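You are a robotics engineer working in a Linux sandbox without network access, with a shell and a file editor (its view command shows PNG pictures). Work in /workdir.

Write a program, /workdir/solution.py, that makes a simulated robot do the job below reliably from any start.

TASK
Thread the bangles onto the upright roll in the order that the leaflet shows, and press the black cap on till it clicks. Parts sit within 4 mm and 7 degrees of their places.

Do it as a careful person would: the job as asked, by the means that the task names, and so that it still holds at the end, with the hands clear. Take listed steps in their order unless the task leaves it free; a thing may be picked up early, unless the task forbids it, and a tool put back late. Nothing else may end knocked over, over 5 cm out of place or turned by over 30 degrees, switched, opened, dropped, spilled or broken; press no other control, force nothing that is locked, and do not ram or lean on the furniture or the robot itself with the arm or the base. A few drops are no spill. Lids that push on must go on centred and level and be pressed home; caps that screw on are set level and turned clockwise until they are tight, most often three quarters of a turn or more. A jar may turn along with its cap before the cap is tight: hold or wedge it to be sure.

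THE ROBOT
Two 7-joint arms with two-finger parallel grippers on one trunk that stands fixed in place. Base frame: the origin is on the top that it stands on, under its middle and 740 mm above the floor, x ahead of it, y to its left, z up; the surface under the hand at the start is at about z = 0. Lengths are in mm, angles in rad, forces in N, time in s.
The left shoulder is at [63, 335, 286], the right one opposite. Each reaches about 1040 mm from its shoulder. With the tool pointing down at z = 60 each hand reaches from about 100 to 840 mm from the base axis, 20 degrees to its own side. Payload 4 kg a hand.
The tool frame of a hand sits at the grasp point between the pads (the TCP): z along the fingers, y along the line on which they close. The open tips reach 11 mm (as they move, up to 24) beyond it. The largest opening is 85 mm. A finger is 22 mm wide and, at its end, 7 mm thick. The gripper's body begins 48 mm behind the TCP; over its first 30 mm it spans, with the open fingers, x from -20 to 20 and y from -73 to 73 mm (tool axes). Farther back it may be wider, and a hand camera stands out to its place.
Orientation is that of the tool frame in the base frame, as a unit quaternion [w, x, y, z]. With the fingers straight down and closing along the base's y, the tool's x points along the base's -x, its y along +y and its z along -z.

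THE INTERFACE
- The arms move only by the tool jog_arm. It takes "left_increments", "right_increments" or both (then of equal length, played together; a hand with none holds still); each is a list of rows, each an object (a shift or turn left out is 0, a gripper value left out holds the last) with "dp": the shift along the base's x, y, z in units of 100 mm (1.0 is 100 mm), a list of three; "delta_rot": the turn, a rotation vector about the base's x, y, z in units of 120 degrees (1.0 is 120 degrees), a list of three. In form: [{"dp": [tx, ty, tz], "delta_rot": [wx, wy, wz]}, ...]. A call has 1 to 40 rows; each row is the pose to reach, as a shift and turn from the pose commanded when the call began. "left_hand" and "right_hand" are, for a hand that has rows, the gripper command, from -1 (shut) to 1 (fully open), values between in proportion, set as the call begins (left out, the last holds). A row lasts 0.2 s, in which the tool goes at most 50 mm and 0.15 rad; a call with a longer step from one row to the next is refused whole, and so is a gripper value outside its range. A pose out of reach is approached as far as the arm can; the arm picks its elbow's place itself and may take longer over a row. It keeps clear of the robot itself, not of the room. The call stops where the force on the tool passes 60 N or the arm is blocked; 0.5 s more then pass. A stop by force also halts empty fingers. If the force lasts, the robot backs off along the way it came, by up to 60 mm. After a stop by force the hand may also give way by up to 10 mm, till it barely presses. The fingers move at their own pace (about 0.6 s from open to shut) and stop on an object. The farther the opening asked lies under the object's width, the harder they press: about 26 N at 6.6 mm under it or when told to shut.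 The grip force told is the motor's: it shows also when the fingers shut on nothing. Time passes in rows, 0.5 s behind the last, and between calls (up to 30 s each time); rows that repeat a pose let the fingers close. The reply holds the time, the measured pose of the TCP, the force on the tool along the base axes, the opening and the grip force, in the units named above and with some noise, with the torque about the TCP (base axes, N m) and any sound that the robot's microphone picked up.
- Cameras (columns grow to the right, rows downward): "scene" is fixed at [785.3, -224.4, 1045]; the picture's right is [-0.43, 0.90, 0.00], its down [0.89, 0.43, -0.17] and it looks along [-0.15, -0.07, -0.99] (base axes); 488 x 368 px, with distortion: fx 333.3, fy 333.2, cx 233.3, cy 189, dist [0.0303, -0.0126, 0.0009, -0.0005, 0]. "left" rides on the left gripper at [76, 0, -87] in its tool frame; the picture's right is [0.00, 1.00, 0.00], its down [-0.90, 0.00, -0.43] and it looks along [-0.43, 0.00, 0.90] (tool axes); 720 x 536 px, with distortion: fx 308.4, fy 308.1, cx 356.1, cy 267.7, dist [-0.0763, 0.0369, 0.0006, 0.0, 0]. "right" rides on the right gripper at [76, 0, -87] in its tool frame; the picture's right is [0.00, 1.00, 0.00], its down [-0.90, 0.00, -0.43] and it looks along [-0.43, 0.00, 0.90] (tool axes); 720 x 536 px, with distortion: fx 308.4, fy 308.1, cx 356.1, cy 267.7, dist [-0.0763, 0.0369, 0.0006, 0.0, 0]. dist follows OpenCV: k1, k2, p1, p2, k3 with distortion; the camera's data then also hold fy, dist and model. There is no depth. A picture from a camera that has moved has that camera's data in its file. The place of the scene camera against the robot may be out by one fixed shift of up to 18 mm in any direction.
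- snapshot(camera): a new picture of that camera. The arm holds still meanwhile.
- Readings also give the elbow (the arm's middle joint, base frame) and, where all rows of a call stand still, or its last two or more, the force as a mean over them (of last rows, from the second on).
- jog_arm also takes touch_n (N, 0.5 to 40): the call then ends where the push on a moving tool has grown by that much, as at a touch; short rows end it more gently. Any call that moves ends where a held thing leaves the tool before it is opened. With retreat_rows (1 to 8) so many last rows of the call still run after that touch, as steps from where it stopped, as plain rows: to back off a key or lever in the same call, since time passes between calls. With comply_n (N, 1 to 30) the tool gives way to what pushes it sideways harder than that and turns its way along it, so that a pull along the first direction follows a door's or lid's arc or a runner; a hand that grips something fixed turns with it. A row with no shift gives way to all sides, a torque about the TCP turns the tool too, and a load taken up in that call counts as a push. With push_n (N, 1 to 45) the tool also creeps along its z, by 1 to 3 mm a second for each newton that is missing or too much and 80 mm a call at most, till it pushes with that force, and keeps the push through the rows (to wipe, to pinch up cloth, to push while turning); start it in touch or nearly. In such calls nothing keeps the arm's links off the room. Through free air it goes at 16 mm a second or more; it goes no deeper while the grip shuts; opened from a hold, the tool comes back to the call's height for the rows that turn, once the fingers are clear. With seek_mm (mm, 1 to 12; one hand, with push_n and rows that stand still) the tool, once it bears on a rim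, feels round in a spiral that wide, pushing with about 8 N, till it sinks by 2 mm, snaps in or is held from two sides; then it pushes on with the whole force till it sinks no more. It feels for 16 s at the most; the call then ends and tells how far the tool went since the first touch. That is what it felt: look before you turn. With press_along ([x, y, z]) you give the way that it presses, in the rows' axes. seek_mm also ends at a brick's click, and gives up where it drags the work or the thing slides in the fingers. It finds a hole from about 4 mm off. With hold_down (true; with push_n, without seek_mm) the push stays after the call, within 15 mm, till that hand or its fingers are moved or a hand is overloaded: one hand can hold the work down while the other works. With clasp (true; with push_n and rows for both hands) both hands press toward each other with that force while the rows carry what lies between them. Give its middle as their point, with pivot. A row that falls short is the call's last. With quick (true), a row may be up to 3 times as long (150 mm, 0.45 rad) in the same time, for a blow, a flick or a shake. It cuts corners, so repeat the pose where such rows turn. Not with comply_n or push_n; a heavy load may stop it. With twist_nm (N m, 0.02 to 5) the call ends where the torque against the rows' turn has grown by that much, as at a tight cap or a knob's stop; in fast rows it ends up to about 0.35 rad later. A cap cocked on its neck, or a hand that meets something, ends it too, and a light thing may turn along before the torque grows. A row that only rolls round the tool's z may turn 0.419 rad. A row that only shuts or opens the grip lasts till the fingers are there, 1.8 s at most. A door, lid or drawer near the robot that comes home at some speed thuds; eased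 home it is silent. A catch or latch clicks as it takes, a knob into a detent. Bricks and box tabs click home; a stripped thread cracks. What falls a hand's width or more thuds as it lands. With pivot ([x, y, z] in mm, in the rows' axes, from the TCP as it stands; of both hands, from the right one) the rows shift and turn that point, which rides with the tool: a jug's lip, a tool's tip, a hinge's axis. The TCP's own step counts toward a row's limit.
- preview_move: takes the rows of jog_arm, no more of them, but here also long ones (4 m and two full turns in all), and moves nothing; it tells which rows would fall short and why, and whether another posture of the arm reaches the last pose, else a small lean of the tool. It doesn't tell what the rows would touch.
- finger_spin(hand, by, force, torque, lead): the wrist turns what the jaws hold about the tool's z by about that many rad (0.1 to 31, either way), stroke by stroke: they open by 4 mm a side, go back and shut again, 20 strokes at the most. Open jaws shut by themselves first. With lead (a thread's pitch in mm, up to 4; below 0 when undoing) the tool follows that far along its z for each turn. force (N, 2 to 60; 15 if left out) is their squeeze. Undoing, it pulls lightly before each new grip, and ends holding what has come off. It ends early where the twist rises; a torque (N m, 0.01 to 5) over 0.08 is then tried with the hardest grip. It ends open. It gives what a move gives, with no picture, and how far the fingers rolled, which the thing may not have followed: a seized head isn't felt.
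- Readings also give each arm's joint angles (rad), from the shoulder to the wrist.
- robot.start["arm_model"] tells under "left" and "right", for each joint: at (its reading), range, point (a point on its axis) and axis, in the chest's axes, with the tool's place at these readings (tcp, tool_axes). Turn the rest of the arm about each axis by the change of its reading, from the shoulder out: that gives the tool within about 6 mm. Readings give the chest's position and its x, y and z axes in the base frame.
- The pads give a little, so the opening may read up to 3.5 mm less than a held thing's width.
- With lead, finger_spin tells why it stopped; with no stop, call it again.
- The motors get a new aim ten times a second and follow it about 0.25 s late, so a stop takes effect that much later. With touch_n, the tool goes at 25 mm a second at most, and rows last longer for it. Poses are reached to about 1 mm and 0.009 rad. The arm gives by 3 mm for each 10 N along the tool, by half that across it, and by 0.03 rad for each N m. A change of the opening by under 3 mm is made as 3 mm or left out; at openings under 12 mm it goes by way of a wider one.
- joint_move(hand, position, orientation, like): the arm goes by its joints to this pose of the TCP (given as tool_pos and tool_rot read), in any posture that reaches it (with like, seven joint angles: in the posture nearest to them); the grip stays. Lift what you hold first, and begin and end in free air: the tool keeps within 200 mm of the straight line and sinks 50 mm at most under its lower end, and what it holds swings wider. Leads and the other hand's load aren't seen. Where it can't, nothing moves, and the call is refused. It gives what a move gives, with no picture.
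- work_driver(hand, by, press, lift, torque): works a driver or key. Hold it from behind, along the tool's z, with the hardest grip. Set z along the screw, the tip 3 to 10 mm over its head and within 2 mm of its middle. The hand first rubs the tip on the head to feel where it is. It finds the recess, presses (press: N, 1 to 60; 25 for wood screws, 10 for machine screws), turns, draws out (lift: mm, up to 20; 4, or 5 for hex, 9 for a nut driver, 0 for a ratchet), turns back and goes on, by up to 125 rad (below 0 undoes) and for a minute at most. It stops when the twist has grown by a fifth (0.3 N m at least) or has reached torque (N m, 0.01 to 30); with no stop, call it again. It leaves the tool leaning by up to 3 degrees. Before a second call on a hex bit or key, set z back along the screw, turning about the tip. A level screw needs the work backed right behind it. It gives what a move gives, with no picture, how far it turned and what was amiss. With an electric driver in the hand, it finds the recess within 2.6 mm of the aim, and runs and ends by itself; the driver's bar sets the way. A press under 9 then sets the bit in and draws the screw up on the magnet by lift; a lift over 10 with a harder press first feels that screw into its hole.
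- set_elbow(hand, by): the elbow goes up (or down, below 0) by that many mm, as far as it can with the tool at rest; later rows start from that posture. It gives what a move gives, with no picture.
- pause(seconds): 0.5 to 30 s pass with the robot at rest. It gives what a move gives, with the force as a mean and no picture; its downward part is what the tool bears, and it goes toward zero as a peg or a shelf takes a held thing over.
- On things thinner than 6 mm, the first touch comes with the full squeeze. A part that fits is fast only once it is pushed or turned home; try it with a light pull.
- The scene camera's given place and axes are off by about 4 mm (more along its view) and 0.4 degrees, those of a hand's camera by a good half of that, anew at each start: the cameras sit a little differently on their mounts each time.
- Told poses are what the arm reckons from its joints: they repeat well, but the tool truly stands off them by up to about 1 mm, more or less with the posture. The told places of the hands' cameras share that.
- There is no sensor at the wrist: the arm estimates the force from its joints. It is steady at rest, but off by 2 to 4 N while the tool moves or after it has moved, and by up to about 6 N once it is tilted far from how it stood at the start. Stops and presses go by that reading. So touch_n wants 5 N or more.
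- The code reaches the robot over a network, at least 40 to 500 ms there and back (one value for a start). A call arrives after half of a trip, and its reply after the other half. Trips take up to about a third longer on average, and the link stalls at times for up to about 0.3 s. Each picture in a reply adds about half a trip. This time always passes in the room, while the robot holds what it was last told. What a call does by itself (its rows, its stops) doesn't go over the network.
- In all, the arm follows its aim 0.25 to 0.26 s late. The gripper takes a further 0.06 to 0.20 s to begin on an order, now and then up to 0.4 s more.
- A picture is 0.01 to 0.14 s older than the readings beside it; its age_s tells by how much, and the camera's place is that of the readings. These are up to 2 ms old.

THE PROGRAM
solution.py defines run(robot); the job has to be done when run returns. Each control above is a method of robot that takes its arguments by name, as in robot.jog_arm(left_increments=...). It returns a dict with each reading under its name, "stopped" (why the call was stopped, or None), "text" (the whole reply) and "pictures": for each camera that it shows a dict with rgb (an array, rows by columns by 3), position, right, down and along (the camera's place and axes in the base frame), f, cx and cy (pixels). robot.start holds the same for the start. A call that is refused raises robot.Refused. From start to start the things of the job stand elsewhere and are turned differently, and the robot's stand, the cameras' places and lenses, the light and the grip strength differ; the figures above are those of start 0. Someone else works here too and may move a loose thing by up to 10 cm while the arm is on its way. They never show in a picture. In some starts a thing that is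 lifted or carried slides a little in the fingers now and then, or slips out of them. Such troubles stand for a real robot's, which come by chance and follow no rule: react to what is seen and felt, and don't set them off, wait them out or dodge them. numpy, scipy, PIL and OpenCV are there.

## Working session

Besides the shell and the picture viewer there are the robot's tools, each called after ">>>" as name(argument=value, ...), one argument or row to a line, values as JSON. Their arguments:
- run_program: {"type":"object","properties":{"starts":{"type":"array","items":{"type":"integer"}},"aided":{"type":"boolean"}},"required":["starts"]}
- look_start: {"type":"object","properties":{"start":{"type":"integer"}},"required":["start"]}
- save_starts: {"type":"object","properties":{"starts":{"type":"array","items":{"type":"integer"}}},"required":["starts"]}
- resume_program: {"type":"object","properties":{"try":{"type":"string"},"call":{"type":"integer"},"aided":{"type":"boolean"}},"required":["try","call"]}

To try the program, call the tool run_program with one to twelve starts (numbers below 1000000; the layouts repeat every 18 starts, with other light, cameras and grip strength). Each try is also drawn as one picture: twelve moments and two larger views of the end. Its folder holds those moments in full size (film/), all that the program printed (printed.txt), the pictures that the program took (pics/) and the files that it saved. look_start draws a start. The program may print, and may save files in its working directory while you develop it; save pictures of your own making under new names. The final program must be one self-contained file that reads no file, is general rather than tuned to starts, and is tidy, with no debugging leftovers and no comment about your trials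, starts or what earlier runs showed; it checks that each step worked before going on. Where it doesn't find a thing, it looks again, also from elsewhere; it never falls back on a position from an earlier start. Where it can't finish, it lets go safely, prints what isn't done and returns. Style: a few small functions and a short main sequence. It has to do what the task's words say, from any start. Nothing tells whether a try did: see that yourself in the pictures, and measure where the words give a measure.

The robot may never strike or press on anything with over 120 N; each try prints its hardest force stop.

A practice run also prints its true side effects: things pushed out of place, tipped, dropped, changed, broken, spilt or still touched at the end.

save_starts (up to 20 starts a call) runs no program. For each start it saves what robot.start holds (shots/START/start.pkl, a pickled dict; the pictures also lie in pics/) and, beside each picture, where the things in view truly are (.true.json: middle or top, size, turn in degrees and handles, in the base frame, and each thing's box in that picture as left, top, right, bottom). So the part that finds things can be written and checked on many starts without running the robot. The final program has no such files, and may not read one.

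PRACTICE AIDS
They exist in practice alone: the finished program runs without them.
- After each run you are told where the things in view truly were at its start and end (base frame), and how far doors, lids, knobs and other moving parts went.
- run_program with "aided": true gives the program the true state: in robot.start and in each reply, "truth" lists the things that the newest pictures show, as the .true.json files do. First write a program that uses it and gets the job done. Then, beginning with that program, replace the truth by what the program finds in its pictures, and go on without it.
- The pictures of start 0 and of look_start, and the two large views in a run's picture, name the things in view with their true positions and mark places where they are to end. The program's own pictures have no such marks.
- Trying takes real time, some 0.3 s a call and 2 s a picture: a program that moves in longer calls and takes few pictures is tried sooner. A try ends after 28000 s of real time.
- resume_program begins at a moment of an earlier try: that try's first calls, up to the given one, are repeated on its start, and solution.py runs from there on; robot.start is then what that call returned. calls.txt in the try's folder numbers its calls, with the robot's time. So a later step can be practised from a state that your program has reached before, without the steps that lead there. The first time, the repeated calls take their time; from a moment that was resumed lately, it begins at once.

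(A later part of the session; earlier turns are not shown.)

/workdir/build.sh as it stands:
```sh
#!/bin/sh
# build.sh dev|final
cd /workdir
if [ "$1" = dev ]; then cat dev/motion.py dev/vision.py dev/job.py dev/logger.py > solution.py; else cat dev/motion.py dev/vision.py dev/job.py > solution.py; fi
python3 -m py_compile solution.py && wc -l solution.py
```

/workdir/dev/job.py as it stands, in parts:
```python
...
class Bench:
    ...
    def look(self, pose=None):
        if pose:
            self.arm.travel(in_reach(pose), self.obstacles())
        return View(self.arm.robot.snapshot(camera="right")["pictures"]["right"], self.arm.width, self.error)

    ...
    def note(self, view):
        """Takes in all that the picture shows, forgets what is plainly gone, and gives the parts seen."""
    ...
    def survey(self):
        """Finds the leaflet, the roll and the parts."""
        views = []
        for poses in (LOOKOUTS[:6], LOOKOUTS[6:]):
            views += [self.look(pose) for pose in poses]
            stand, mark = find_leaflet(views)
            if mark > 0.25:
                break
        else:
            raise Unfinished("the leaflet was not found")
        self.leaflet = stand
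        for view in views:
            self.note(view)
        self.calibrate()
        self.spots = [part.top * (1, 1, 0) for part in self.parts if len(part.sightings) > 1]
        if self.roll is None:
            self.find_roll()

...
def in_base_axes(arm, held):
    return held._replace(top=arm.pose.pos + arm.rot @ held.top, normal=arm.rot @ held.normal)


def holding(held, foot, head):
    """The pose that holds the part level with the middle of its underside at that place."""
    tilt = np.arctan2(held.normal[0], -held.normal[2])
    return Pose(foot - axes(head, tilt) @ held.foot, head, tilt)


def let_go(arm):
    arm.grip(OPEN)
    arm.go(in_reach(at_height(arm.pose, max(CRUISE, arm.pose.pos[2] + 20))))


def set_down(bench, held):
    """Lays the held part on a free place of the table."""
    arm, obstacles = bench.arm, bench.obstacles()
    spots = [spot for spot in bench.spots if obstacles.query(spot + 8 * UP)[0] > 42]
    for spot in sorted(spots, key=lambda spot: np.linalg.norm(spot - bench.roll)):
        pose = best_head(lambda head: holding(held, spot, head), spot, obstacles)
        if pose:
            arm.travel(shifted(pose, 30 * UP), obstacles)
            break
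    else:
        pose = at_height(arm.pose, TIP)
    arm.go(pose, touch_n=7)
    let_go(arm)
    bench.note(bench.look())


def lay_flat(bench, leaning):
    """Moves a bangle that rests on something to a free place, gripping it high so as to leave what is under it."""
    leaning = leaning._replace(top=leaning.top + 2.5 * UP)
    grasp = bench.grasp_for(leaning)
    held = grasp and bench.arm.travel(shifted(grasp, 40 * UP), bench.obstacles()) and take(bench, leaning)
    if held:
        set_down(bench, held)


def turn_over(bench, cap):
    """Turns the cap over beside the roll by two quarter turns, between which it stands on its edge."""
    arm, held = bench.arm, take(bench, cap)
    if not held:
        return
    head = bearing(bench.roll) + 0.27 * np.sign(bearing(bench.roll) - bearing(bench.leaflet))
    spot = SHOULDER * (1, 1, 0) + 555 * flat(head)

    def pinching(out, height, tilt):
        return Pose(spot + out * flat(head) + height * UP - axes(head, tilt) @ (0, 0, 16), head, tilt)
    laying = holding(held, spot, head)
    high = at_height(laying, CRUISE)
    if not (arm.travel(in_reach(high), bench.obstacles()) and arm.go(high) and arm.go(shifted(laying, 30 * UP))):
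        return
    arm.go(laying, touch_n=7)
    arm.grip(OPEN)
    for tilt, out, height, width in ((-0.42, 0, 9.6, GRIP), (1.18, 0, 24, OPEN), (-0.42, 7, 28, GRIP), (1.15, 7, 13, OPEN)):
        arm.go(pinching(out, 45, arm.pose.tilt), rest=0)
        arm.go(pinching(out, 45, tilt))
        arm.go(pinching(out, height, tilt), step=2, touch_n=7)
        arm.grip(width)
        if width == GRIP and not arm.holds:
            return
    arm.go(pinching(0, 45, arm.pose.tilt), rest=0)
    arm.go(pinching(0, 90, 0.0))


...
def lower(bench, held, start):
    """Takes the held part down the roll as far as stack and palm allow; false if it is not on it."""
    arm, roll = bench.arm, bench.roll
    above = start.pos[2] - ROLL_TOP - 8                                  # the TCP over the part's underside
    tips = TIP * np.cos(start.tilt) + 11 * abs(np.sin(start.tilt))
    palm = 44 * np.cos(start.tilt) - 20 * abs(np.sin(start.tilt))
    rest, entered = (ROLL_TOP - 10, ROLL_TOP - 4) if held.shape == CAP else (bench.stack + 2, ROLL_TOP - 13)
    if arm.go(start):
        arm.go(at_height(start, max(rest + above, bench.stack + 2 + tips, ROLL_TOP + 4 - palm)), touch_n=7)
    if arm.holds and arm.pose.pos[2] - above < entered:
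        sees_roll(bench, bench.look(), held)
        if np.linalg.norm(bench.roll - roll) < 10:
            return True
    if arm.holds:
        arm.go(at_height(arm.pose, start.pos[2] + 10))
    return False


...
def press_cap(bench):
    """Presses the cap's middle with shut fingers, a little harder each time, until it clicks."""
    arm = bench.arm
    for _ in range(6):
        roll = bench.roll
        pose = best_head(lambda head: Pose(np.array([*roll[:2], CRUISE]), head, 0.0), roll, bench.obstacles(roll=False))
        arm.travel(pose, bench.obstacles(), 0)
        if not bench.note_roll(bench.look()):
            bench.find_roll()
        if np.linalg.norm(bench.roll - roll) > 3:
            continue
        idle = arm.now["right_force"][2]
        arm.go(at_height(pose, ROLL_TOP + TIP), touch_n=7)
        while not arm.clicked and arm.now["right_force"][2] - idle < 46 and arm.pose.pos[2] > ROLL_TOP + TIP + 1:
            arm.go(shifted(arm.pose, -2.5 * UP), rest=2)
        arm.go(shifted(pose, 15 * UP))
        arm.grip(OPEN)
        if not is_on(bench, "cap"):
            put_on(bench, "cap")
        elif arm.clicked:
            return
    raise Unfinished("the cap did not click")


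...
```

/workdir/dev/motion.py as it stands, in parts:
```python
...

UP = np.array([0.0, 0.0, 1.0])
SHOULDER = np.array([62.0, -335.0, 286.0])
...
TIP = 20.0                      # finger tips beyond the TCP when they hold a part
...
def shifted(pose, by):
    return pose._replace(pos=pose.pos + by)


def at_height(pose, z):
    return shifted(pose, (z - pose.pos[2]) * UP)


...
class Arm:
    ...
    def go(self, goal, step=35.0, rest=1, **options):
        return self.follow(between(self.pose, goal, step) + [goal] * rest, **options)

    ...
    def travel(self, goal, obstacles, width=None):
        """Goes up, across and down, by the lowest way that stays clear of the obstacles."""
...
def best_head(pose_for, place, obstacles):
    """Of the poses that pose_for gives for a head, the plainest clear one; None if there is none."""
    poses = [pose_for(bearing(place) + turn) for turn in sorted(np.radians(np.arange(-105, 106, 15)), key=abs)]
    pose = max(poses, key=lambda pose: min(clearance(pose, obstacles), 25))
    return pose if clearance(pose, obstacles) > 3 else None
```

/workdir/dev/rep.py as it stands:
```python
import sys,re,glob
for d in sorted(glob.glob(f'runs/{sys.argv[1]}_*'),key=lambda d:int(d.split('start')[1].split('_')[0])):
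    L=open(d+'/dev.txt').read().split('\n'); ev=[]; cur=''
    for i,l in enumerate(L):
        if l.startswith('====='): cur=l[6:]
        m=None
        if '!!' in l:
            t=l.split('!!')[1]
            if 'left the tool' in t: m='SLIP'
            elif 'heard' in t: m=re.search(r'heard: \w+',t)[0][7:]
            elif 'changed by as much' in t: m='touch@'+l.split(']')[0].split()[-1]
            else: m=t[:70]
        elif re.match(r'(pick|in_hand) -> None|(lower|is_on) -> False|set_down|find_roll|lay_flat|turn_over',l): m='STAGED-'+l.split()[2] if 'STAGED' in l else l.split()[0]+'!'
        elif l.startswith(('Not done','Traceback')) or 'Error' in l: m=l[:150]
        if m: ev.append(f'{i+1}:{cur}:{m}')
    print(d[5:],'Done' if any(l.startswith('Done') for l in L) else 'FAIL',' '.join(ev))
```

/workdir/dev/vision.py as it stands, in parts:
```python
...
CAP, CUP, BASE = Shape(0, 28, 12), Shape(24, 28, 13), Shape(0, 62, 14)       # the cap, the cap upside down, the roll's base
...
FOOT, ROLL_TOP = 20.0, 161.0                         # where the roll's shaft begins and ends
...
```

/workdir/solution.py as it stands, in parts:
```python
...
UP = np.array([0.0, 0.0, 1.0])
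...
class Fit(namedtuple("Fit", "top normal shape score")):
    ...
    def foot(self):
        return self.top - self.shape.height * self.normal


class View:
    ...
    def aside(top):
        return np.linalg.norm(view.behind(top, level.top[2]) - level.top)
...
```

View /workdir/v/mid.png

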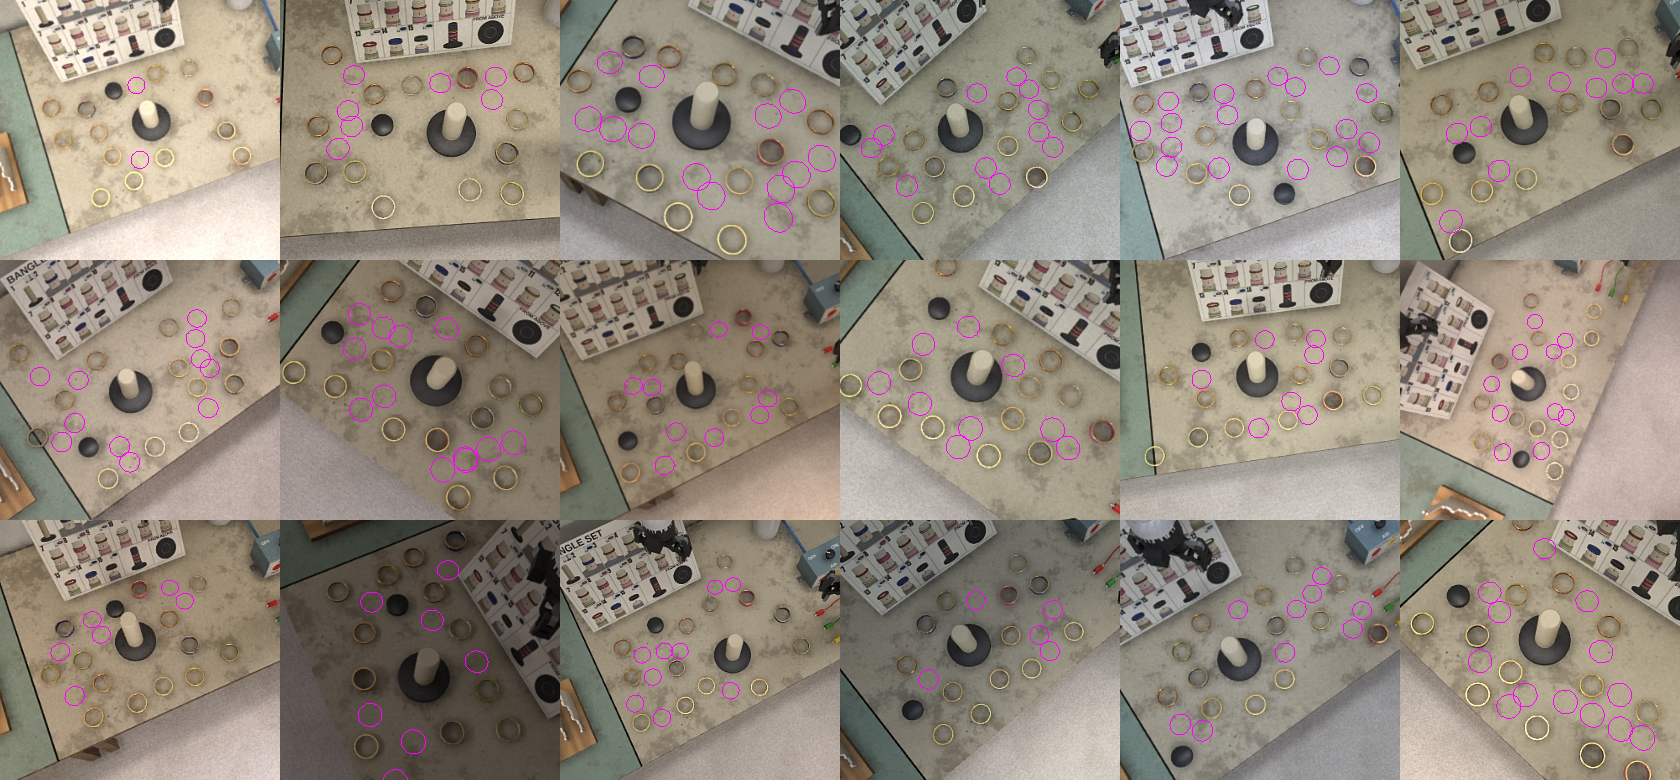

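```bash
cd /workdir && python3 - <<'E'
p='dev/job.py'; s=open(p).read()
s=s.replace('''        self.spots = [part.top * (1, 1, 0) for part in self.parts if len(part.sightings) > 1]
''','''        places = [part.top * (1, 1, 0) for part in self.parts if len(part.sightings) > 1]
        self.spots = [(a + b) / 2 for k, a in enumerate(places) for b in places[k:] if np.linalg.norm(a - b) < 200]
''')
s=s.replace('''    leaning = leaning._replace(top=leaning.top + 2.5 * UP)
''','''    leaning, parts = leaning._replace(top=leaning.top + 2.5 * UP), bench.parts
''')
s=s.replace('''    if held:
        set_down(bench, held)


def turn_over''','''    if held:
        bench.parts = parts                 # its old place stays taken by what it rested on
        set_down(bench, held)


def turn_over''')
open(p,'w').write(s)
E
./build.sh dev && cat dev/h_slip.py >> solution.py && python3 -m py_compile solution.py; grep -n -A12 "^def lay_flat" solution.py
```

```text
960 solution.py
716:def lay_flat(bench, leaning):
717-    """Moves a bangle that rests on something to a free place, gripping it high so as to leave what is under it."""
718-    leaning, parts = leaning._replace(top=leaning.top + 2.5 * UP), bench.parts
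719-    grasp = bench.grasp_for(leaning)
720-    held = grasp and bench.arm.travel(shifted(grasp, 40 * UP), bench.obstacles()) and take(bench, leaning)
721-    if held:
722-        bench.parts = parts                 # its old place stays taken by what it rested on
723-        set_down(bench, held)
724-
725-
726-def turn_over(bench, cap):
727-    """Turns the cap over beside the roll by two quarter turns, between which it stands on its edge."""
728-    arm, held = bench.arm, take(bench, cap)
```

>>> run_program(
  starts=[23,21,65],
  aided=true,
)

```text
start 23: the program ran to its end; ended at 704 s after 324 calls; force stops 0; side effects: none; picture: runs/020_start23/film.png
truly, at the start (base frame, mm): bangle roll middle [602.0, -418.0, 81.0], turned 133.0 degrees; wide blue bangle middle [494.0, -215.0, 7.0], turned -155.0 degrees; red bangle middle [806.0, -455.0, 4.0], turned -76.0 degrees; green bangle middle [741.0, -361.0, 4.0], turned 94.0 degrees; yellow bangle middle [399.0, -436.0, 4.0], turned -44.0 degrees; white bangle middle [382.0, -349.0, 4.0], turned 139.0 degrees; red bangle middle [629.0, -643.0, 4.0], turned -58.0 degrees; wide pink bangle middle [577.0, -156.0, 10.0], turned 166.0 degrees; red bangle middle [553.0, -539.0, 4.0], turned -28.0 degrees; white bangle middle [310.0, -222.0, 4.0], turned 119.0 degrees; yellow bangle middle [854.0, -571.0, 4.0], turned -99.0 degrees; green bangle middle [457.0, -112.0, 4.0], turned 57.0 degrees; red bangle middle [512.0, -326.0, 4.0], turned 41.0 degrees; wide blue bangle middle [936.0, -458.0, 7.0], turned -100.0 degrees; black roll cap middle [731.0, -535.0, 7.0], turned -126.0 degrees; leaflet middle [350.0, -646.0, 133.0], turned 131.0 degrees
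truly, at the end (base frame, mm): bangle roll middle [602.0, -418.0, 81.0], turned 133.0 degrees; wide blue bangle middle [603.0, -418.0, 27.0], turned -174.0 degrees; red bangle middle [602.0, -418.0, 97.0], turned -76.0 degrees; green bangle middle [603.0, -417.0, 121.0], turned 59.0 degrees; yellow bangle middle [601.0, -418.0, 54.0], turned -39.0 degrees; white bangle middle [602.0, -418.0, 105.0], turned 134.0 degrees; red bangle middle [602.0, -417.0, 69.0], turned -44.0 degrees; wide pink bangle middle [603.0, -419.0, 83.0], turned 139.0 degrees; red bangle middle [602.0, -418.0, 129.0], turned -16.0 degrees; yellow bangle middle [601.0, -417.0, 113.0], turned -90.0 degrees; green bangle middle [602.0, -418.0, 46.0], turned 22.0 degrees; red bangle middle [603.0, -419.0, 38.0], turned 27.0 degrees; wide blue bangle middle [602.0, -418.0, 140.0], turned 60.0 degrees; black roll cap middle [602.0, -418.0, 158.0], turned -118.0 degrees; leaflet middle [350.0, -646.0, 133.0], turned 131.0 degrees
truly, parts that move: air knob turns from 0 (shut) to 90 (open) degrees: 0 at the start, 0 to 0 on the way, 0 at the end
Done: the bangles are on in the leaflet's order, and the cap has clicked.

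start 21: the program ran to its end; ended at 854 s after 378 calls; force stops 0; side effects: none; picture: runs/020_start21/film.png
truly, at the start (base frame, mm): bangle roll middle [616.0, -452.0, 81.0], turned 133.0 degrees; wide blue bangle middle [495.0, -503.0, 7.0], turned 67.0 degrees; red bangle middle [794.0, -428.0, 4.0], turned 72.0 degrees; green bangle middle [844.0, -529.0, 4.0], turned -147.0 degrees; yellow bangle middle [469.0, -106.0, 4.0], turned -103.0 degrees; white bangle middle [449.0, -210.0, 4.0], turned 131.0 degrees; red bangle middle [653.0, -577.0, 4.0], turned -29.0 degrees; wide pink bangle middle [732.0, -242.0, 10.0], turned -101.0 degrees; red bangle middle [651.0, -321.0, 4.0], turned -162.0 degrees; white bangle middle [379.0, -284.0, 4.0], turned 89.0 degrees; yellow bangle middle [729.0, -635.0, 4.0], turned -175.0 degrees; green bangle middle [570.0, -151.0, 4.0], turned 131.0 degrees; red bangle middle [521.0, -330.0, 4.0], turned 62.0 degrees; wide blue bangle middle [723.0, -512.0, 7.0], turned -154.0 degrees; black roll cap middle [651.0, -749.0, 7.0], turned 144.0 degrees; leaflet middle [338.0, -618.0, 133.0], turned 140.0 degrees
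truly, at the end (base frame, mm): bangle roll middle [616.0, -452.0, 81.0], turned 133.0 degrees; wide blue bangle middle [616.0, -452.0, 140.0], turned -93.0 degrees; red bangle middle [617.0, -452.0, 38.0], turned 66.0 degrees; green bangle middle [617.0, -452.0, 121.0], turned -51.0 degrees; yellow bangle middle [616.0, -454.0, 113.0], turned -139.0 degrees; white bangle middle [616.0, -453.0, 105.0], turned 102.0 degrees; red bangle middle [616.0, -452.0, 129.0], turned -18.0 degrees; wide pink bangle middle [617.0, -452.0, 83.0], turned -113.0 degrees; red bangle middle [617.0, -453.0, 69.0], turned 175.0 degrees; white bangle middle [617.0, -452.0, 62.0], turned 66.0 degrees; yellow bangle middle [617.0, -452.0, 54.0], turned -159.0 degrees; green bangle middle [617.0, -452.0, 46.0], turned 99.0 degrees; red bangle middle [616.0, -453.0, 97.0], turned 48.0 degrees; wide blue bangle middle [616.0, -454.0, 27.0], turned -152.0 degrees; black roll cap middle [616.0, -452.0, 158.0], turned 168.0 degrees; leaflet middle [338.0, -618.0, 133.0], turned 140.0 degrees
truly, parts that move: air knob turns from 0 (shut) to 90 (open) degrees: 0 at the start, 0 to 0 on the way, 0 at the end
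Done: the bangles are on in the leaflet's order, and the cap has clicked.

start 65: the program ran to its end; ended at 782 s after 366 calls; force stops 0; side effects: none; picture: runs/020_start65/film.png
truly, at the start (base frame, mm): bangle roll middle [587.0, -428.0, 81.0], turned 134.0 degrees; wide blue bangle middle [745.0, -448.0, 7.0], turned 148.0 degrees; red bangle middle [807.0, -389.0, 4.0], turned 38.0 degrees; green bangle middle [897.0, -440.0, 4.0], turned 22.0 degrees; yellow bangle middle [416.0, -113.0, 4.0], turned -126.0 degrees; white bangle middle [558.0, -266.0, 4.0], turned -34.0 degrees; red bangle middle [440.0, -339.0, 4.0], turned -173.0 degrees; wide pink bangle middle [473.0, -497.0, 10.0], turned 142.0 degrees; red bangle middle [590.0, -602.0, 4.0], turned -100.0 degrees; white bangle middle [511.0, -158.0, 4.0], turned -51.0 degrees; yellow bangle middle [718.0, -639.0, 4.0], turned -24.0 degrees; green bangle middle [667.0, -296.0, 4.0], turned 5.0 degrees; red bangle middle [292.0, -317.0, 4.0], turned -51.0 degrees; wide blue bangle middle [690.0, -504.0, 7.0], turned 41.0 degrees; black roll cap middle [821.0, -533.0, 7.0], turned -54.0 degrees; yellow hose plug middle [413.0, 14.0, 7.0], turned -135.0 degrees
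truly, at the end (base frame, mm): bangle roll middle [587.0, -428.0, 81.0], turned 134.0 degrees; wide blue bangle middle [587.0, -429.0, 27.0], turned 141.0 degrees; red bangle middle [586.0, -428.0, 38.0], turned 29.0 degrees; green bangle middle [586.0, -428.0, 46.0], turned 23.0 degrees; yellow bangle middle [587.0, -428.0, 113.0], turned -179.0 degrees; white bangle middle [586.0, -428.0, 105.0], turned 105.0 degrees; red bangle middle [588.0, -428.0, 129.0], turned 179.0 degrees; wide pink bangle middle [587.0, -428.0, 83.0], turned 155.0 degrees; red bangle middle [587.0, -427.0, 69.0], turned -86.0 degrees; white bangle middle [587.0, -427.0, 62.0], turned -85.0 degrees; green bangle middle [587.0, -428.0, 121.0], turned -8.0 degrees; red bangle middle [588.0, -428.0, 97.0], turned -66.0 degrees; wide blue bangle middle [588.0, -428.0, 140.0], turned -135.0 degrees; black roll cap middle [587.0, -428.0, 158.0], turned -50.0 degrees; leaflet middle [383.0, -663.0, 133.0], turned 140.0 degrees
truly, parts that move: air knob turns from 0 (shut) to 90 (open) degrees: 0 at the start, 0 to 0 on the way, 0 at the end
Done: the bangles are on in the leaflet's order, and the cap has clicked.
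```

```bash
cd /workdir && python3 - <<'E'
p='dev/job.py'; s=open(p).read()
old=s[s.index("        pose = best_head(lambda head: holding(held, spot, head), spot, obstacles)"):s.index("    let_go(arm)\n    bench.note(bench.look())")]
s=s.replace(old,'''        if pose := best_head(lambda head: holding(held, spot, head), spot, obstacles):
            arm.travel(shifted(pose, 30 * UP), obstacles)
            break
    if arm.holds:
        arm.go(shifted(arm.pose, -in_base_axes(arm, held).foot[2] * UP), touch_n=7)
''')
s=s.replace('''arm.go(shifted(laying, 30 * UP))):
        return
''','''arm.go(shifted(laying, 30 * UP))):
        return set_down(bench, held)
''')
open(p,'w').write(s)
p='dev/motion.py'; s=open(p).read()
s='''"""Threads the bangles onto the roll in the leaflet's order and presses the cap on.

The right arm does the work, guided by its hand camera; the left one is moved aside.
Lengths are in mm and angles in rad, in the base frame unless said otherwise.
"""
'''+s.replace("UP = np.array([0.0, 0.0, 1.0])","# ---------------------------------------------------------------- moving\n\nUP = np.array([0.0, 0.0, 1.0])")
open(p,'w').write(s)
E
./build.sh dev; grep -A14 "^def set_down" solution.py; head -18 solution.py
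```

```text
965 solution.py
def set_down(bench, held):
    """Lays the held part on a free place of the table."""
    arm, obstacles = bench.arm, bench.obstacles()
    spots = [spot for spot in bench.spots if obstacles.query(spot + 8 * UP)[0] > 42]
    for spot in sorted(spots, key=lambda spot: np.linalg.norm(spot - bench.roll)):
        if pose := best_head(lambda head: holding(held, spot, head), spot, obstacles):
            arm.travel(shifted(pose, 30 * UP), obstacles)
            break
    if arm.holds:
        arm.go(shifted(arm.pose, -in_base_axes(arm, held).foot[2] * UP), touch_n=7)
    let_go(arm)
    bench.note(bench.look())


def lay_flat(bench, leaning):
"""Threads the bangles onto the roll in the leaflet's order and presses the cap on.

The right arm does the work, guided by its hand camera; the left one is moved aside.
Lengths are in mm and angles in rad, in the base frame unless said otherwise.
"""
import copy
from collections import namedtuple

import cv2
import numpy as np
from scipy.optimize import least_squares
from scipy.spatial import cKDTree
from scipy.spatial.transform import Rotation

# ---------------------------------------------------------------- moving

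UP = np.array([0.0, 0.0, 1.0])
SHOULDER = np.array([62.0, -335.0, 286.0])
```

>>> run_program(
  starts=[1008,1009,1010,1011,1012,1013,1014,1015,1016],
)

```text
start 1008: the program ran to its end; ended at 563 s after 271 calls; force stops 0; side effects: none; picture: runs/021_start1008/film.png
truly, at the start (base frame, mm): bangle roll middle [579.0, -409.0, 81.0], turned 135.0 degrees; wide blue bangle middle [504.0, -181.0, 7.0], turned -62.0 degrees; red bangle middle [683.0, -544.0, 4.0], turned 17.0 degrees; green bangle middle [859.0, -444.0, 4.0], turned -58.0 degrees; yellow bangle middle [426.0, -469.0, 4.0], turned 18.0 degrees; white bangle middle [770.0, -375.0, 4.0], turned 26.0 degrees; red bangle middle [730.0, -469.0, 4.0], turned -35.0 degrees; wide pink bangle middle [435.0, -287.0, 10.0], turned -55.0 degrees; red bangle middle [673.0, -720.0, 4.0], turned 5.0 degrees; white bangle middle [362.0, -377.0, 4.0], turned 172.0 degrees; yellow bangle middle [749.0, -636.0, 4.0], turned -157.0 degrees; green bangle middle [665.0, -320.0, 4.0], turned 141.0 degrees; red bangle middle [556.0, -105.0, 4.0], turned -177.0 degrees; wide blue bangle middle [630.0, -615.0, 7.0], turned -42.0 degrees; black roll cap middle [538.0, -564.0, 7.0], turned -155.0 degrees; leaflet middle [370.0, -644.0, 133.0], turned 134.0 degrees
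truly, at the end (base frame, mm): bangle roll middle [579.0, -409.0, 81.0], turned 135.0 degrees; wide blue bangle middle [580.0, -409.0, 140.0], turned -88.0 degrees; red bangle middle [580.0, -409.0, 69.0], turned 24.0 degrees; green bangle middle [579.0, -409.0, 46.0], turned -61.0 degrees; yellow bangle middle [580.0, -408.0, 113.0], turned 29.0 degrees; white bangle middle [580.0, -409.0, 62.0], turned 24.0 degrees; red bangle middle [580.0, -409.0, 129.0], turned -32.0 degrees; wide pink bangle middle [580.0, -408.0, 83.0], turned -69.0 degrees; red bangle middle [579.0, -409.0, 38.0], turned 25.0 degrees; white bangle middle [578.0, -408.0, 105.0], turned 173.0 degrees; yellow bangle middle [580.0, -409.0, 54.0], turned -140.0 degrees; green bangle middle [579.0, -409.0, 121.0], turned 131.0 degrees; red bangle middle [580.0, -408.0, 97.0], turned 150.0 degrees; wide blue bangle middle [580.0, -409.0, 27.0], turned -19.0 degrees; black roll cap middle [579.0, -409.0, 158.0], turned -137.0 degrees; leaflet middle [370.0, -644.0, 133.0], turned 134.0 degrees
truly, parts that move: air knob turns from 0 (shut) to 90 (open) degrees: 0 at the start, 0 to 0 on the way, 0 at the end
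Done: the bangles are on in the leaflet's order, and the cap has clicked.

start 1009: the program ran to its end; ended at 556 s after 269 calls; force stops 0; side effects: none; picture: runs/021_start1009/film.png
truly, at the start (base frame, mm): bangle roll middle [531.0, -333.0, 81.0], turned -155.0 degrees; wide blue bangle middle [481.0, -195.0, 7.0], turned 53.0 degrees; red bangle middle [738.0, -600.0, 4.0], turned -94.0 degrees; green bangle middle [763.0, -447.0, 4.0], turned -172.0 degrees; yellow bangle middle [613.0, -207.0, 4.0], turned 66.0 degrees; white bangle middle [391.0, -229.0, 4.0], turned 139.0 degrees; red bangle middle [581.0, -553.0, 4.0], turned -115.0 degrees; wide pink bangle middle [387.0, -398.0, 10.0], turned -57.0 degrees; red bangle middle [572.0, -717.0, 4.0], turned 172.0 degrees; white bangle middle [497.0, -494.0, 4.0], turned 18.0 degrees; yellow bangle middle [780.0, -336.0, 4.0], turned -42.0 degrees; green bangle middle [553.0, -125.0, 4.0], turned 166.0 degrees; red bangle middle [273.0, -296.0, 4.0], turned -135.0 degrees; wide blue bangle middle [827.0, -516.0, 7.0], turned 73.0 degrees; black roll cap middle [630.0, -478.0, 7.0], turned -55.0 degrees; leaflet middle [324.0, -582.0, 133.0], turned 139.0 degrees
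truly, at the end (base frame, mm): bangle roll middle [531.0, -333.0, 81.0], turned -155.0 degrees; wide blue bangle middle [532.0, -333.0, 140.0], turned 34.0 degrees; red bangle middle [532.0, -333.0, 69.0], turned -74.0 degrees; green bangle middle [532.0, -333.0, 121.0], turned -164.0 degrees; yellow bangle middle [532.0, -333.0, 113.0], turned 55.0 degrees; white bangle middle [531.0, -334.0, 105.0], turned 123.0 degrees; red bangle middle [532.0, -333.0, 38.0], turned -98.0 degrees; wide pink bangle middle [531.0, -333.0, 83.0], turned -46.0 degrees; red bangle middle [532.0, -334.0, 129.0], turned -150.0 degrees; white bangle middle [532.0, -333.0, 62.0], turned 34.0 degrees; yellow bangle middle [532.0, -333.0, 54.0], turned -40.0 degrees; green bangle middle [532.0, -333.0, 46.0], turned 150.0 degrees; red bangle middle [532.0, -333.0, 97.0], turned -146.0 degrees; wide blue bangle middle [532.0, -334.0, 27.0], turned 88.0 degrees; black roll cap middle [531.0, -333.0, 158.0], turned -40.0 degrees; leaflet middle [324.0, -582.0, 133.0], turned 139.0 degrees
truly, parts that move: air knob turns from 0 (shut) to 90 (open) degrees: 0 at the start, 0 to 0 on the way, 0 at the end
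Done: the bangles are on in the leaflet's order, and the cap has clicked.

start 1010: the program ran to its end; ended at 553 s after 272 calls; force stops 0; side effects: none; picture: runs/021_start1010/film.png
truly, at the start (base frame, mm): bangle roll middle [612.0, -418.0, 81.0], turned 140.0 degrees; wide blue bangle middle [751.0, -333.0, 7.0], turned 8.0 degrees; red bangle middle [720.0, -243.0, 4.0], turned 52.0 degrees; green bangle middle [858.0, -398.0, 4.0], turned 66.0 degrees; yellow bangle middle [635.0, -171.0, 4.0], turned 95.0 degrees; white bangle middle [581.0, -275.0, 4.0], turned 40.0 degrees; red bangle middle [836.0, -589.0, 4.0], turned 147.0 degrees; wide pink bangle middle [498.0, -311.0, 10.0], turned -166.0 degrees; red bangle middle [630.0, -588.0, 4.0], turned 131.0 degrees; white bangle middle [454.0, -460.0, 4.0], turned 139.0 degrees; yellow bangle middle [526.0, -509.0, 4.0], turned 116.0 degrees; green bangle middle [441.0, -186.0, 4.0], turned -91.0 degrees; red bangle middle [370.0, -344.0, 4.0], turned -13.0 degrees; wide blue bangle middle [700.0, -634.0, 7.0], turned -153.0 degrees; black roll cap middle [746.0, -513.0, 7.0], turned -84.0 degrees; leaflet middle [339.0, -605.0, 133.0], turned 130.0 degrees
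truly, at the end (base frame, mm): bangle roll middle [612.0, -418.0, 81.0], turned 140.0 degrees; wide blue bangle middle [612.0, -418.0, 27.0], turned 4.0 degrees; red bangle middle [612.0, -418.0, 129.0], turned 36.0 degrees; green bangle middle [613.0, -417.0, 46.0], turned 63.0 degrees; yellow bangle middle [613.0, -418.0, 113.0], turned 70.0 degrees; white bangle middle [613.0, -417.0, 105.0], turned 25.0 degrees; red bangle middle [613.0, -418.0, 38.0], turned 161.0 degrees; wide pink bangle middle [613.0, -419.0, 83.0], turned -179.0 degrees; red bangle middle [612.0, -418.0, 97.0], turned 145.0 degrees; white bangle middle [613.0, -419.0, 62.0], turned 149.0 degrees; yellow bangle middle [613.0, -418.0, 54.0], turned 128.0 degrees; green bangle middle [613.0, -417.0, 121.0], turned -122.0 degrees; red bangle middle [613.0, -418.0, 69.0], turned -20.0 degrees; wide blue bangle middle [614.0, -418.0, 140.0], turned -135.0 degrees; black roll cap middle [612.0, -418.0, 158.0], turned -78.0 degrees; leaflet middle [339.0, -605.0, 133.0], turned 130.0 degrees
truly, parts that move: air knob turns from 0 (shut) to 90 (open) degrees: 0 at the start, 0 to 0 on the way, 0 at the end
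Done: the bangles are on in the leaflet's order, and the cap has clicked.

start 1011: the program ran to its end; ended at 584 s after 280 calls; force stops 0; side effects: none; picture: runs/021_start1011/film.png
truly, at the start (base frame, mm): bangle roll middle [617.0, -451.0, 81.0], turned 133.0 degrees; wide blue bangle middle [496.0, -502.0, 7.0], turned 67.0 degrees; red bangle middle [795.0, -426.0, 4.0], turned 72.0 degrees; green bangle middle [845.0, -527.0, 4.0], turned -147.0 degrees; yellow bangle middle [470.0, -105.0, 4.0], turned -103.0 degrees; white bangle middle [450.0, -209.0, 4.0], turned 132.0 degrees; red bangle middle [654.0, -576.0, 4.0], turned -29.0 degrees; wide pink bangle middle [733.0, -240.0, 10.0], turned -101.0 degrees; red bangle middle [652.0, -320.0, 4.0], turned -162.0 degrees; white bangle middle [380.0, -283.0, 4.0], turned 89.0 degrees; yellow bangle middle [731.0, -634.0, 4.0], turned -175.0 degrees; green bangle middle [571.0, -150.0, 4.0], turned 131.0 degrees; red bangle middle [522.0, -328.0, 4.0], turned 62.0 degrees; wide blue bangle middle [724.0, -510.0, 7.0], turned -153.0 degrees; black roll cap middle [653.0, -748.0, 7.0], turned 144.0 degrees; leaflet middle [339.0, -617.0, 133.0], turned 140.0 degrees
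truly, at the end (base frame, mm): bangle roll middle [618.0, -451.0, 81.0], turned 133.0 degrees; wide blue bangle middle [618.0, -452.0, 27.0], turned 74.0 degrees; red bangle middle [618.0, -452.0, 38.0], turned 66.0 degrees; green bangle middle [617.0, -451.0, 46.0], turned -145.0 degrees; yellow bangle middle [619.0, -452.0, 113.0], turned -143.0 degrees; white bangle middle [618.0, -452.0, 105.0], turned 102.0 degrees; red bangle middle [618.0, -452.0, 129.0], turned -22.0 degrees; wide pink bangle middle [618.0, -451.0, 83.0], turned -120.0 degrees; red bangle middle [618.0, -452.0, 69.0], turned -178.0 degrees; white bangle middle [618.0, -451.0, 62.0], turned 61.0 degrees; yellow bangle middle [617.0, -452.0, 54.0], turned -159.0 degrees; green bangle middle [618.0, -451.0, 121.0], turned 99.0 degrees; red bangle middle [618.0, -452.0, 97.0], turned 48.0 degrees; wide blue bangle middle [618.0, -451.0, 140.0], turned -151.0 degrees; black roll cap middle [618.0, -451.0, 158.0], turned 167.0 degrees; leaflet middle [339.0, -617.0, 133.0], turned 140.0 degrees
truly, parts that move: air knob turns from 0 (shut) to 90 (open) degrees: 0 at the start, 0 to 0 on the way, 0 at the end
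Done: the bangles are on in the leaflet's order, and the cap has clicked.

start 1012: the program ran to its end; ended at 547 s after 271 calls; force stops 0; side effects: none; picture: runs/021_start1012/film.png
truly, at the start (base frame, mm): bangle roll middle [620.0, -407.0, 81.0], turned 135.0 degrees; wide blue bangle middle [290.0, -240.0, 7.0], turned -142.0 degrees; red bangle middle [765.0, -382.0, 4.0], turned 127.0 degrees; green bangle middle [776.0, -667.0, 4.0], turned -27.0 degrees; yellow bangle middle [535.0, -258.0, 4.0], turned 21.0 degrees; white bangle middle [493.0, -360.0, 4.0], turned 24.0 degrees; red bangle middle [661.0, -538.0, 4.0], turned 156.0 degrees; wide pink bangle middle [552.0, -118.0, 10.0], turned -164.0 degrees; red bangle middle [655.0, -735.0, 4.0], turned -52.0 degrees; white bangle middle [327.0, -387.0, 4.0], turned 102.0 degrees; yellow bangle middle [764.0, -510.0, 4.0], turned 174.0 degrees; green bangle middle [385.0, -132.0, 4.0], turned -46.0 degrees; red bangle middle [478.0, -477.0, 4.0], turned 161.0 degrees; wide blue bangle middle [558.0, -612.0, 7.0], turned 5.0 degrees; black roll cap middle [711.0, -278.0, 7.0], turned -30.0 degrees; leaflet middle [414.0, -703.0, 133.0], turned 134.0 degrees
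truly, at the end (base frame, mm): bangle roll middle [620.0, -407.0, 81.0], turned 135.0 degrees; wide blue bangle middle [620.0, -407.0, 27.0], turned -178.0 degrees; red bangle middle [620.0, -406.0, 69.0], turned 121.0 degrees; green bangle middle [619.0, -407.0, 121.0], turned -10.0 degrees; yellow bangle middle [620.0, -407.0, 54.0], turned 4.0 degrees; white bangle middle [621.0, -406.0, 62.0], turned 8.0 degrees; red bangle middle [620.0, -407.0, 129.0], turned 166.0 degrees; wide pink bangle middle [621.0, -406.0, 83.0], turned 161.0 degrees; white bangle middle [620.0, -406.0, 105.0], turned 106.0 degrees; yellow bangle middle [620.0, -407.0, 113.0], turned -178.0 degrees; green bangle middle [621.0, -407.0, 46.0], turned -86.0 degrees; red bangle middle [621.0, -406.0, 38.0], turned 173.0 degrees; wide blue bangle middle [621.0, -407.0, 140.0], turned 26.0 degrees; black roll cap middle [620.0, -407.0, 158.0], turned -42.0 degrees; leaflet middle [414.0, -703.0, 133.0], turned 134.0 degrees
truly, parts that move: air knob turns from 0 (shut) to 90 (open) degrees: 0 at the start, 0 to 0 on the way, 0 at the end
Done: the bangles are on in the leaflet's order, and the cap has clicked.

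start 1013: the program ran to its end; ended at 609 s after 301 calls; force stops 0; side effects: none; picture: runs/021_start1013/film.png
truly, at the start (base frame, mm): bangle roll middle [602.0, -418.0, 81.0], turned 133.0 degrees; wide blue bangle middle [494.0, -215.0, 7.0], turned -155.0 degrees; red bangle middle [806.0, -455.0, 4.0], turned -76.0 degrees; green bangle middle [741.0, -361.0, 4.0], turned 94.0 degrees; yellow bangle middle [399.0, -436.0, 4.0], turned -44.0 degrees; white bangle middle [382.0, -349.0, 4.0], turned 139.0 degrees; red bangle middle [629.0, -643.0, 4.0], turned -58.0 degrees; wide pink bangle middle [577.0, -156.0, 10.0], turned 166.0 degrees; red bangle middle [553.0, -539.0, 4.0], turned -28.0 degrees; white bangle middle [310.0, -222.0, 4.0], turned 119.0 degrees; yellow bangle middle [854.0, -571.0, 4.0], turned -99.0 degrees; green bangle middle [457.0, -112.0, 4.0], turned 57.0 degrees; red bangle middle [512.0, -326.0, 4.0], turned 41.0 degrees; wide blue bangle middle [936.0, -458.0, 7.0], turned -100.0 degrees; black roll cap middle [731.0, -535.0, 7.0], turned -126.0 degrees; leaflet middle [350.0, -646.0, 133.0], turned 131.0 degrees
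truly, at the end (base frame, mm): bangle roll middle [602.0, -418.0, 81.0], turned 133.0 degrees; wide blue bangle middle [603.0, -418.0, 140.0], turned -179.0 degrees; red bangle middle [601.0, -418.0, 38.0], turned -75.0 degrees; yellow bangle middle [602.0, -417.0, 54.0], turned -39.0 degrees; white bangle middle [603.0, -417.0, 62.0], turned 135.0 degrees; red bangle middle [603.0, -417.0, 69.0], turned -42.0 degrees; wide pink bangle middle [602.0, -417.0, 83.0], turned 139.0 degrees; red bangle middle [602.0, -418.0, 97.0], turned -16.0 degrees; white bangle middle [601.0, -418.0, 105.0], turned 114.0 degrees; yellow bangle middle [601.0, -418.0, 113.0], turned -88.0 degrees; green bangle middle [602.0, -418.0, 121.0], turned 19.0 degrees; red bangle middle [602.0, -417.0, 129.0], turned 30.0 degrees; wide blue bangle middle [601.0, -418.0, 27.0], turned -102.0 degrees; black roll cap middle [602.0, -418.0, 158.0], turned -119.0 degrees; leaflet middle [350.0, -646.0, 133.0], turned 131.0 degrees
truly, parts that move: air knob turns from 0 (shut) to 90 (open) degrees: 0 at the start, 0 to 0 on the way, 0 at the end
Done: the bangles are on in the leaflet's order, and the cap has clicked.

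start 1014: the program ran to its end; ended at 607 s after 279 calls; force stops 0; side effects: none; picture: runs/021_start1014/film.png
truly, at the start (base frame, mm): bangle roll middle [627.0, -437.0, 81.0], turned 117.0 degrees; wide blue bangle middle [558.0, -148.0, 7.0], turned 9.0 degrees; red bangle middle [772.0, -342.0, 4.0], turned 31.0 degrees; green bangle middle [880.0, -454.0, 4.0], turned -180.0 degrees; yellow bangle middle [584.0, -251.0, 4.0], turned -138.0 degrees; white bangle middle [415.0, -361.0, 4.0], turned 62.0 degrees; red bangle middle [551.0, -553.0, 4.0], turned 52.0 degrees; wide pink bangle middle [451.0, -178.0, 10.0], turned -100.0 degrees; red bangle middle [681.0, -619.0, 4.0], turned 46.0 degrees; white bangle middle [322.0, -188.0, 4.0], turned -47.0 degrees; yellow bangle middle [564.0, -779.0, 4.0], turned 12.0 degrees; green bangle middle [717.0, -255.0, 4.0], turned 167.0 degrees; red bangle middle [535.0, -312.0, 4.0], turned -134.0 degrees; wide blue bangle middle [800.0, -669.0, 7.0], turned 7.0 degrees; black roll cap middle [804.0, -524.0, 7.0], turned -74.0 degrees; leaflet middle [351.0, -588.0, 133.0], turned 136.0 degrees
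truly, at the end (base frame, mm): bangle roll middle [627.0, -437.0, 81.0], turned 117.0 degrees; wide blue bangle middle [627.0, -438.0, 27.0], turned -24.0 degrees; red bangle middle [628.0, -437.0, 38.0], turned 26.0 degrees; green bangle middle [628.0, -438.0, 46.0], turned -179.0 degrees; yellow bangle middle [628.0, -438.0, 54.0], turned -156.0 degrees; white bangle middle [628.0, -438.0, 62.0], turned 55.0 degrees; red bangle middle [628.0, -437.0, 69.0], turned 68.0 degrees; wide pink bangle middle [628.0, -437.0, 83.0], turned -135.0 degrees; red bangle middle [628.0, -437.0, 129.0], turned 42.0 degrees; white bangle middle [628.0, -437.0, 105.0], turned -88.0 degrees; yellow bangle middle [627.0, -437.0, 113.0], turned 46.0 degrees; green bangle middle [627.0, -437.0, 121.0], turned 150.0 degrees; red bangle middle [628.0, -437.0, 97.0], turned -147.0 degrees; wide blue bangle middle [627.0, -436.0, 140.0], turned 22.0 degrees; black roll cap middle [627.0, -437.0, 158.0], turned -70.0 degrees; leaflet middle [351.0, -588.0, 133.0], turned 136.0 degrees
truly, parts that move: air knob turns from 0 (shut) to 90 (open) degrees: 0 at the start, 0 to 0 on the way, 0 at the end
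Done: the bangles are on in the leaflet's order, and the cap has clicked.

start 1015: the program ran to its end; ended at 737 s after 297 calls; force stops 0; side effects: none; picture: runs/021_start1015/film.png
truly, at the start (base frame, mm): bangle roll middle [586.0, -414.0, 81.0], turned 134.0 degrees; wide blue bangle middle [496.0, -306.0, 7.0], turned 2.0 degrees; red bangle middle [828.0, -440.0, 4.0], turned -33.0 degrees; green bangle middle [921.0, -491.0, 4.0], turned 14.0 degrees; yellow bangle middle [588.0, -137.0, 4.0], turned -149.0 degrees; white bangle middle [472.0, -162.0, 4.0], turned -132.0 degrees; red bangle middle [707.0, -315.0, 4.0], turned -117.0 degrees; wide pink bangle middle [612.0, -273.0, 10.0], turned 30.0 degrees; red bangle middle [653.0, -658.0, 4.0], turned 177.0 degrees; white bangle middle [436.0, -371.0, 4.0], turned -141.0 degrees; yellow bangle middle [707.0, -485.0, 4.0], turned 120.0 degrees; green bangle middle [372.0, -317.0, 4.0], turned 147.0 degrees; red bangle middle [471.0, -483.0, 4.0], turned -128.0 degrees; wide blue bangle middle [575.0, -602.0, 7.0], turned -140.0 degrees; black roll cap middle [814.0, -575.0, 7.0], turned -20.0 degrees; leaflet middle [407.0, -647.0, 133.0], turned 133.0 degrees
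truly, at the end (base frame, mm): bangle roll middle [587.0, -414.0, 81.0], turned 134.0 degrees; wide blue bangle middle [588.0, -414.0, 140.0], turned -12.0 degrees; red bangle middle [588.0, -413.0, 38.0], turned -17.0 degrees; green bangle middle [587.0, -414.0, 46.0], turned 22.0 degrees; yellow bangle middle [588.0, -413.0, 54.0], turned -176.0 degrees; white bangle middle [587.0, -413.0, 105.0], turned -55.0 degrees; red bangle middle [587.0, -413.0, 97.0], turned -132.0 degrees; wide pink bangle middle [587.0, -414.0, 83.0], turned 15.0 degrees; red bangle middle [587.0, -413.0, 129.0], turned -163.0 degrees; white bangle middle [587.0, -413.0, 62.0], turned -150.0 degrees; yellow bangle middle [586.0, -414.0, 113.0], turned 125.0 degrees; green bangle middle [587.0, -413.0, 121.0], turned 157.0 degrees; red bangle middle [586.0, -413.0, 69.0], turned -115.0 degrees; wide blue bangle middle [586.0, -414.0, 27.0], turned -119.0 degrees; black roll cap middle [587.0, -414.0, 158.0], turned -11.0 degrees; leaflet middle [407.0, -647.0, 133.0], turned 133.0 degrees
truly, parts that move: air knob turns from 0 (shut) to 90 (open) degrees: 0 at the start, 0 to 0 on the way, 0 at the end
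Done: the bangles are on in the leaflet's order, and the cap has clicked.

start 1016: the program ran to its end; ended at 546 s after 272 calls; force stops 0; side effects: none; picture: runs/021_start1016/film.png
truly, at the start (base frame, mm): bangle roll middle [597.0, -421.0, 81.0], turned 135.0 degrees; wide blue bangle middle [343.0, -218.0, 7.0], turned -22.0 degrees; red bangle middle [522.0, -508.0, 4.0], turned 66.0 degrees; green bangle middle [783.0, -356.0, 4.0], turned 154.0 degrees; yellow bangle middle [530.0, -271.0, 4.0], turned -12.0 degrees; white bangle middle [649.0, -289.0, 4.0], turned -174.0 degrees; red bangle middle [898.0, -515.0, 4.0], turned 59.0 degrees; wide pink bangle middle [309.0, -355.0, 10.0], turned 61.0 degrees; red bangle middle [711.0, -638.0, 4.0], turned 126.0 degrees; white bangle middle [406.0, -490.0, 4.0], turned -34.0 degrees; yellow bangle middle [558.0, -598.0, 4.0], turned 71.0 degrees; green bangle middle [561.0, -132.0, 4.0], turned 109.0 degrees; red bangle middle [402.0, -286.0, 4.0], turned 150.0 degrees; wide blue bangle middle [684.0, -522.0, 7.0], turned -3.0 degrees; black roll cap middle [813.0, -558.0, 7.0], turned -37.0 degrees; green hose plug middle [374.0, -25.0, 7.0], turned -135.0 degrees
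truly, at the end (base frame, mm): bangle roll middle [597.0, -421.0, 81.0], turned 135.0 degrees; wide blue bangle middle [598.0, -421.0, 140.0], turned -55.0 degrees; red bangle middle [598.0, -421.0, 129.0], turned 58.0 degrees; green bangle middle [597.0, -422.0, 46.0], turned 146.0 degrees; yellow bangle middle [598.0, -420.0, 113.0], turned -30.0 degrees; white bangle middle [598.0, -422.0, 62.0], turned 175.0 degrees; red bangle middle [597.0, -422.0, 69.0], turned 64.0 degrees; wide pink bangle middle [598.0, -421.0, 83.0], turned 57.0 degrees; red bangle middle [598.0, -422.0, 38.0], turned 140.0 degrees; white bangle middle [597.0, -421.0, 105.0], turned -39.0 degrees; yellow bangle middle [597.0, -422.0, 54.0], turned 94.0 degrees; green bangle middle [598.0, -421.0, 121.0], turned 77.0 degrees; red bangle middle [598.0, -421.0, 97.0], turned 134.0 degrees; wide blue bangle middle [598.0, -421.0, 27.0], turned 1.0 degrees; black roll cap middle [597.0, -421.0, 160.0], turned -29.0 degrees; leaflet middle [403.0, -706.0, 133.0], turned 133.0 degrees
truly, parts that move: air knob turns from 0 (shut) to 90 (open) degrees: 0 at the start, 0 to 0 on the way, 0 at the end
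Done: the bangles are on in the leaflet's order, and the cap has clicked.
```

```bash
cd /workdir; python3 dev/rep.py 021 | cut -c1-330; awk '/===== cap/{p=1} p' runs/021_start1016/dev.txt | grep -E "jog_a|in_hand|lower" | tail -14 | cut -c1-130
```

```text
021_start1008 Done 511:cap:touch@173.8 527:cap:touch@190.4 533:cap:snap
021_start1009 Done 511:cap:touch@174.5 527:cap:touch@190.6 531:cap:snap
021_start1010 Done 60:blue:thud 527:cap:touch@190.3 534:cap:snap
021_start1011 Done 434:red:pick! 545:cap:touch@190.6 551:cap:snap
021_start1012 Done 60:blue:thud 511:cap:touch@174.5 527:cap:touch@189.7 533:cap:snap
021_start1013 Done 58:blue:find_roll! 127:green:pick! 353:white:SLIP 360:white:is_on! 592:cap:touch@190.5 596:cap:snap
021_start1014 Done 224:red:pick! 525:cap:touch@176.3 541:cap:touch@190.4 548:cap:snap
021_start1015 Done 128:green:find_roll! 339:white:SLIP 346:white:is_on! 440:green:pick! 582:cap:touch@190.2 587:cap:snap
021_start1016 Done 49:blue:pick! 74:blue:thud 525:cap:touch@176.2 541:cap:snap
in_hand -> Fit([-7.8  1.1  9.7] n[ 10.6   4.7 -99.3] s0.65) 
  #258 jog_a t522.7 [ 603.5 -421.5  190.8] F [ 0.1 -0.5  1. ] w 56.0
  #259 jog_a t524.3 [ 601.9 -421.8  176.2] F [-1.   1.3  3.2] w 56.0 !! stopped in row 2 (right hand): the force on the tool chang
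  #260 PIC 79 lower thread put_on
lower -> True 
  #261 jog_a t525.9 [ 601.9 -421.8  176.1] F [-0.1  0.9  2.3] w 69.1
  #262 jog_a t527.0 [ 601.8 -422.1  215.5] F [-0.3  0.5  0. ] w 69.1
  #263 jog_a t530.2 [ 641.  -481.1  214.6] F [0.6 0.6 0.3] w 69.1
  #265 jog_a t534.6 [ 597.2 -420.4  214.9] F [ 1.4 -0.8  0.2] w 0.0
  #267 jog_a t536.7 [ 596.6 -421.1  190.6] F [-0.1  0.7  2.4] w 0.0 !! heard: snap stopped in row 1 (right hand): the force on the
  #268 jog_a t537.9 [ 596.6 -420.6  230.1] F [ 1.   1.3 -1.4] w 0.0
  #269 jog_a t539.1 [ 596.6 -420.4  229.8] F [ 0.6  0.7 -0.5] w 68.8
  #270 jog_a t542.0 [ 640.8 -481.4  215. ] F [-1.   1.2  0.1] w 68.8
  #272 jog_a t545.8 [ 499.8 -370.3  330.1] F [ 1.9  0.7 -0.1] w 68.8
```

```bash
cd /workdir && python3 - <<'E'
p='dev/job.py'; s=open(p).read()
s=s.replace("(ROLL_TOP - 10, ROLL_TOP - 4) if held.shape == CAP","(ROLL_TOP - 7.5, ROLL_TOP - 4) if held.shape == CAP")
s=s.replace("        arm.go(at_height(pose, ROLL_TOP + TIP), touch_n=7)\n","        arm.go(at_height(pose, ROLL_TOP + TIP + 13), touch_n=7)\n")
open(p,'w').write(s)
E
./build.sh dev
```

```text
965 solution.py
```

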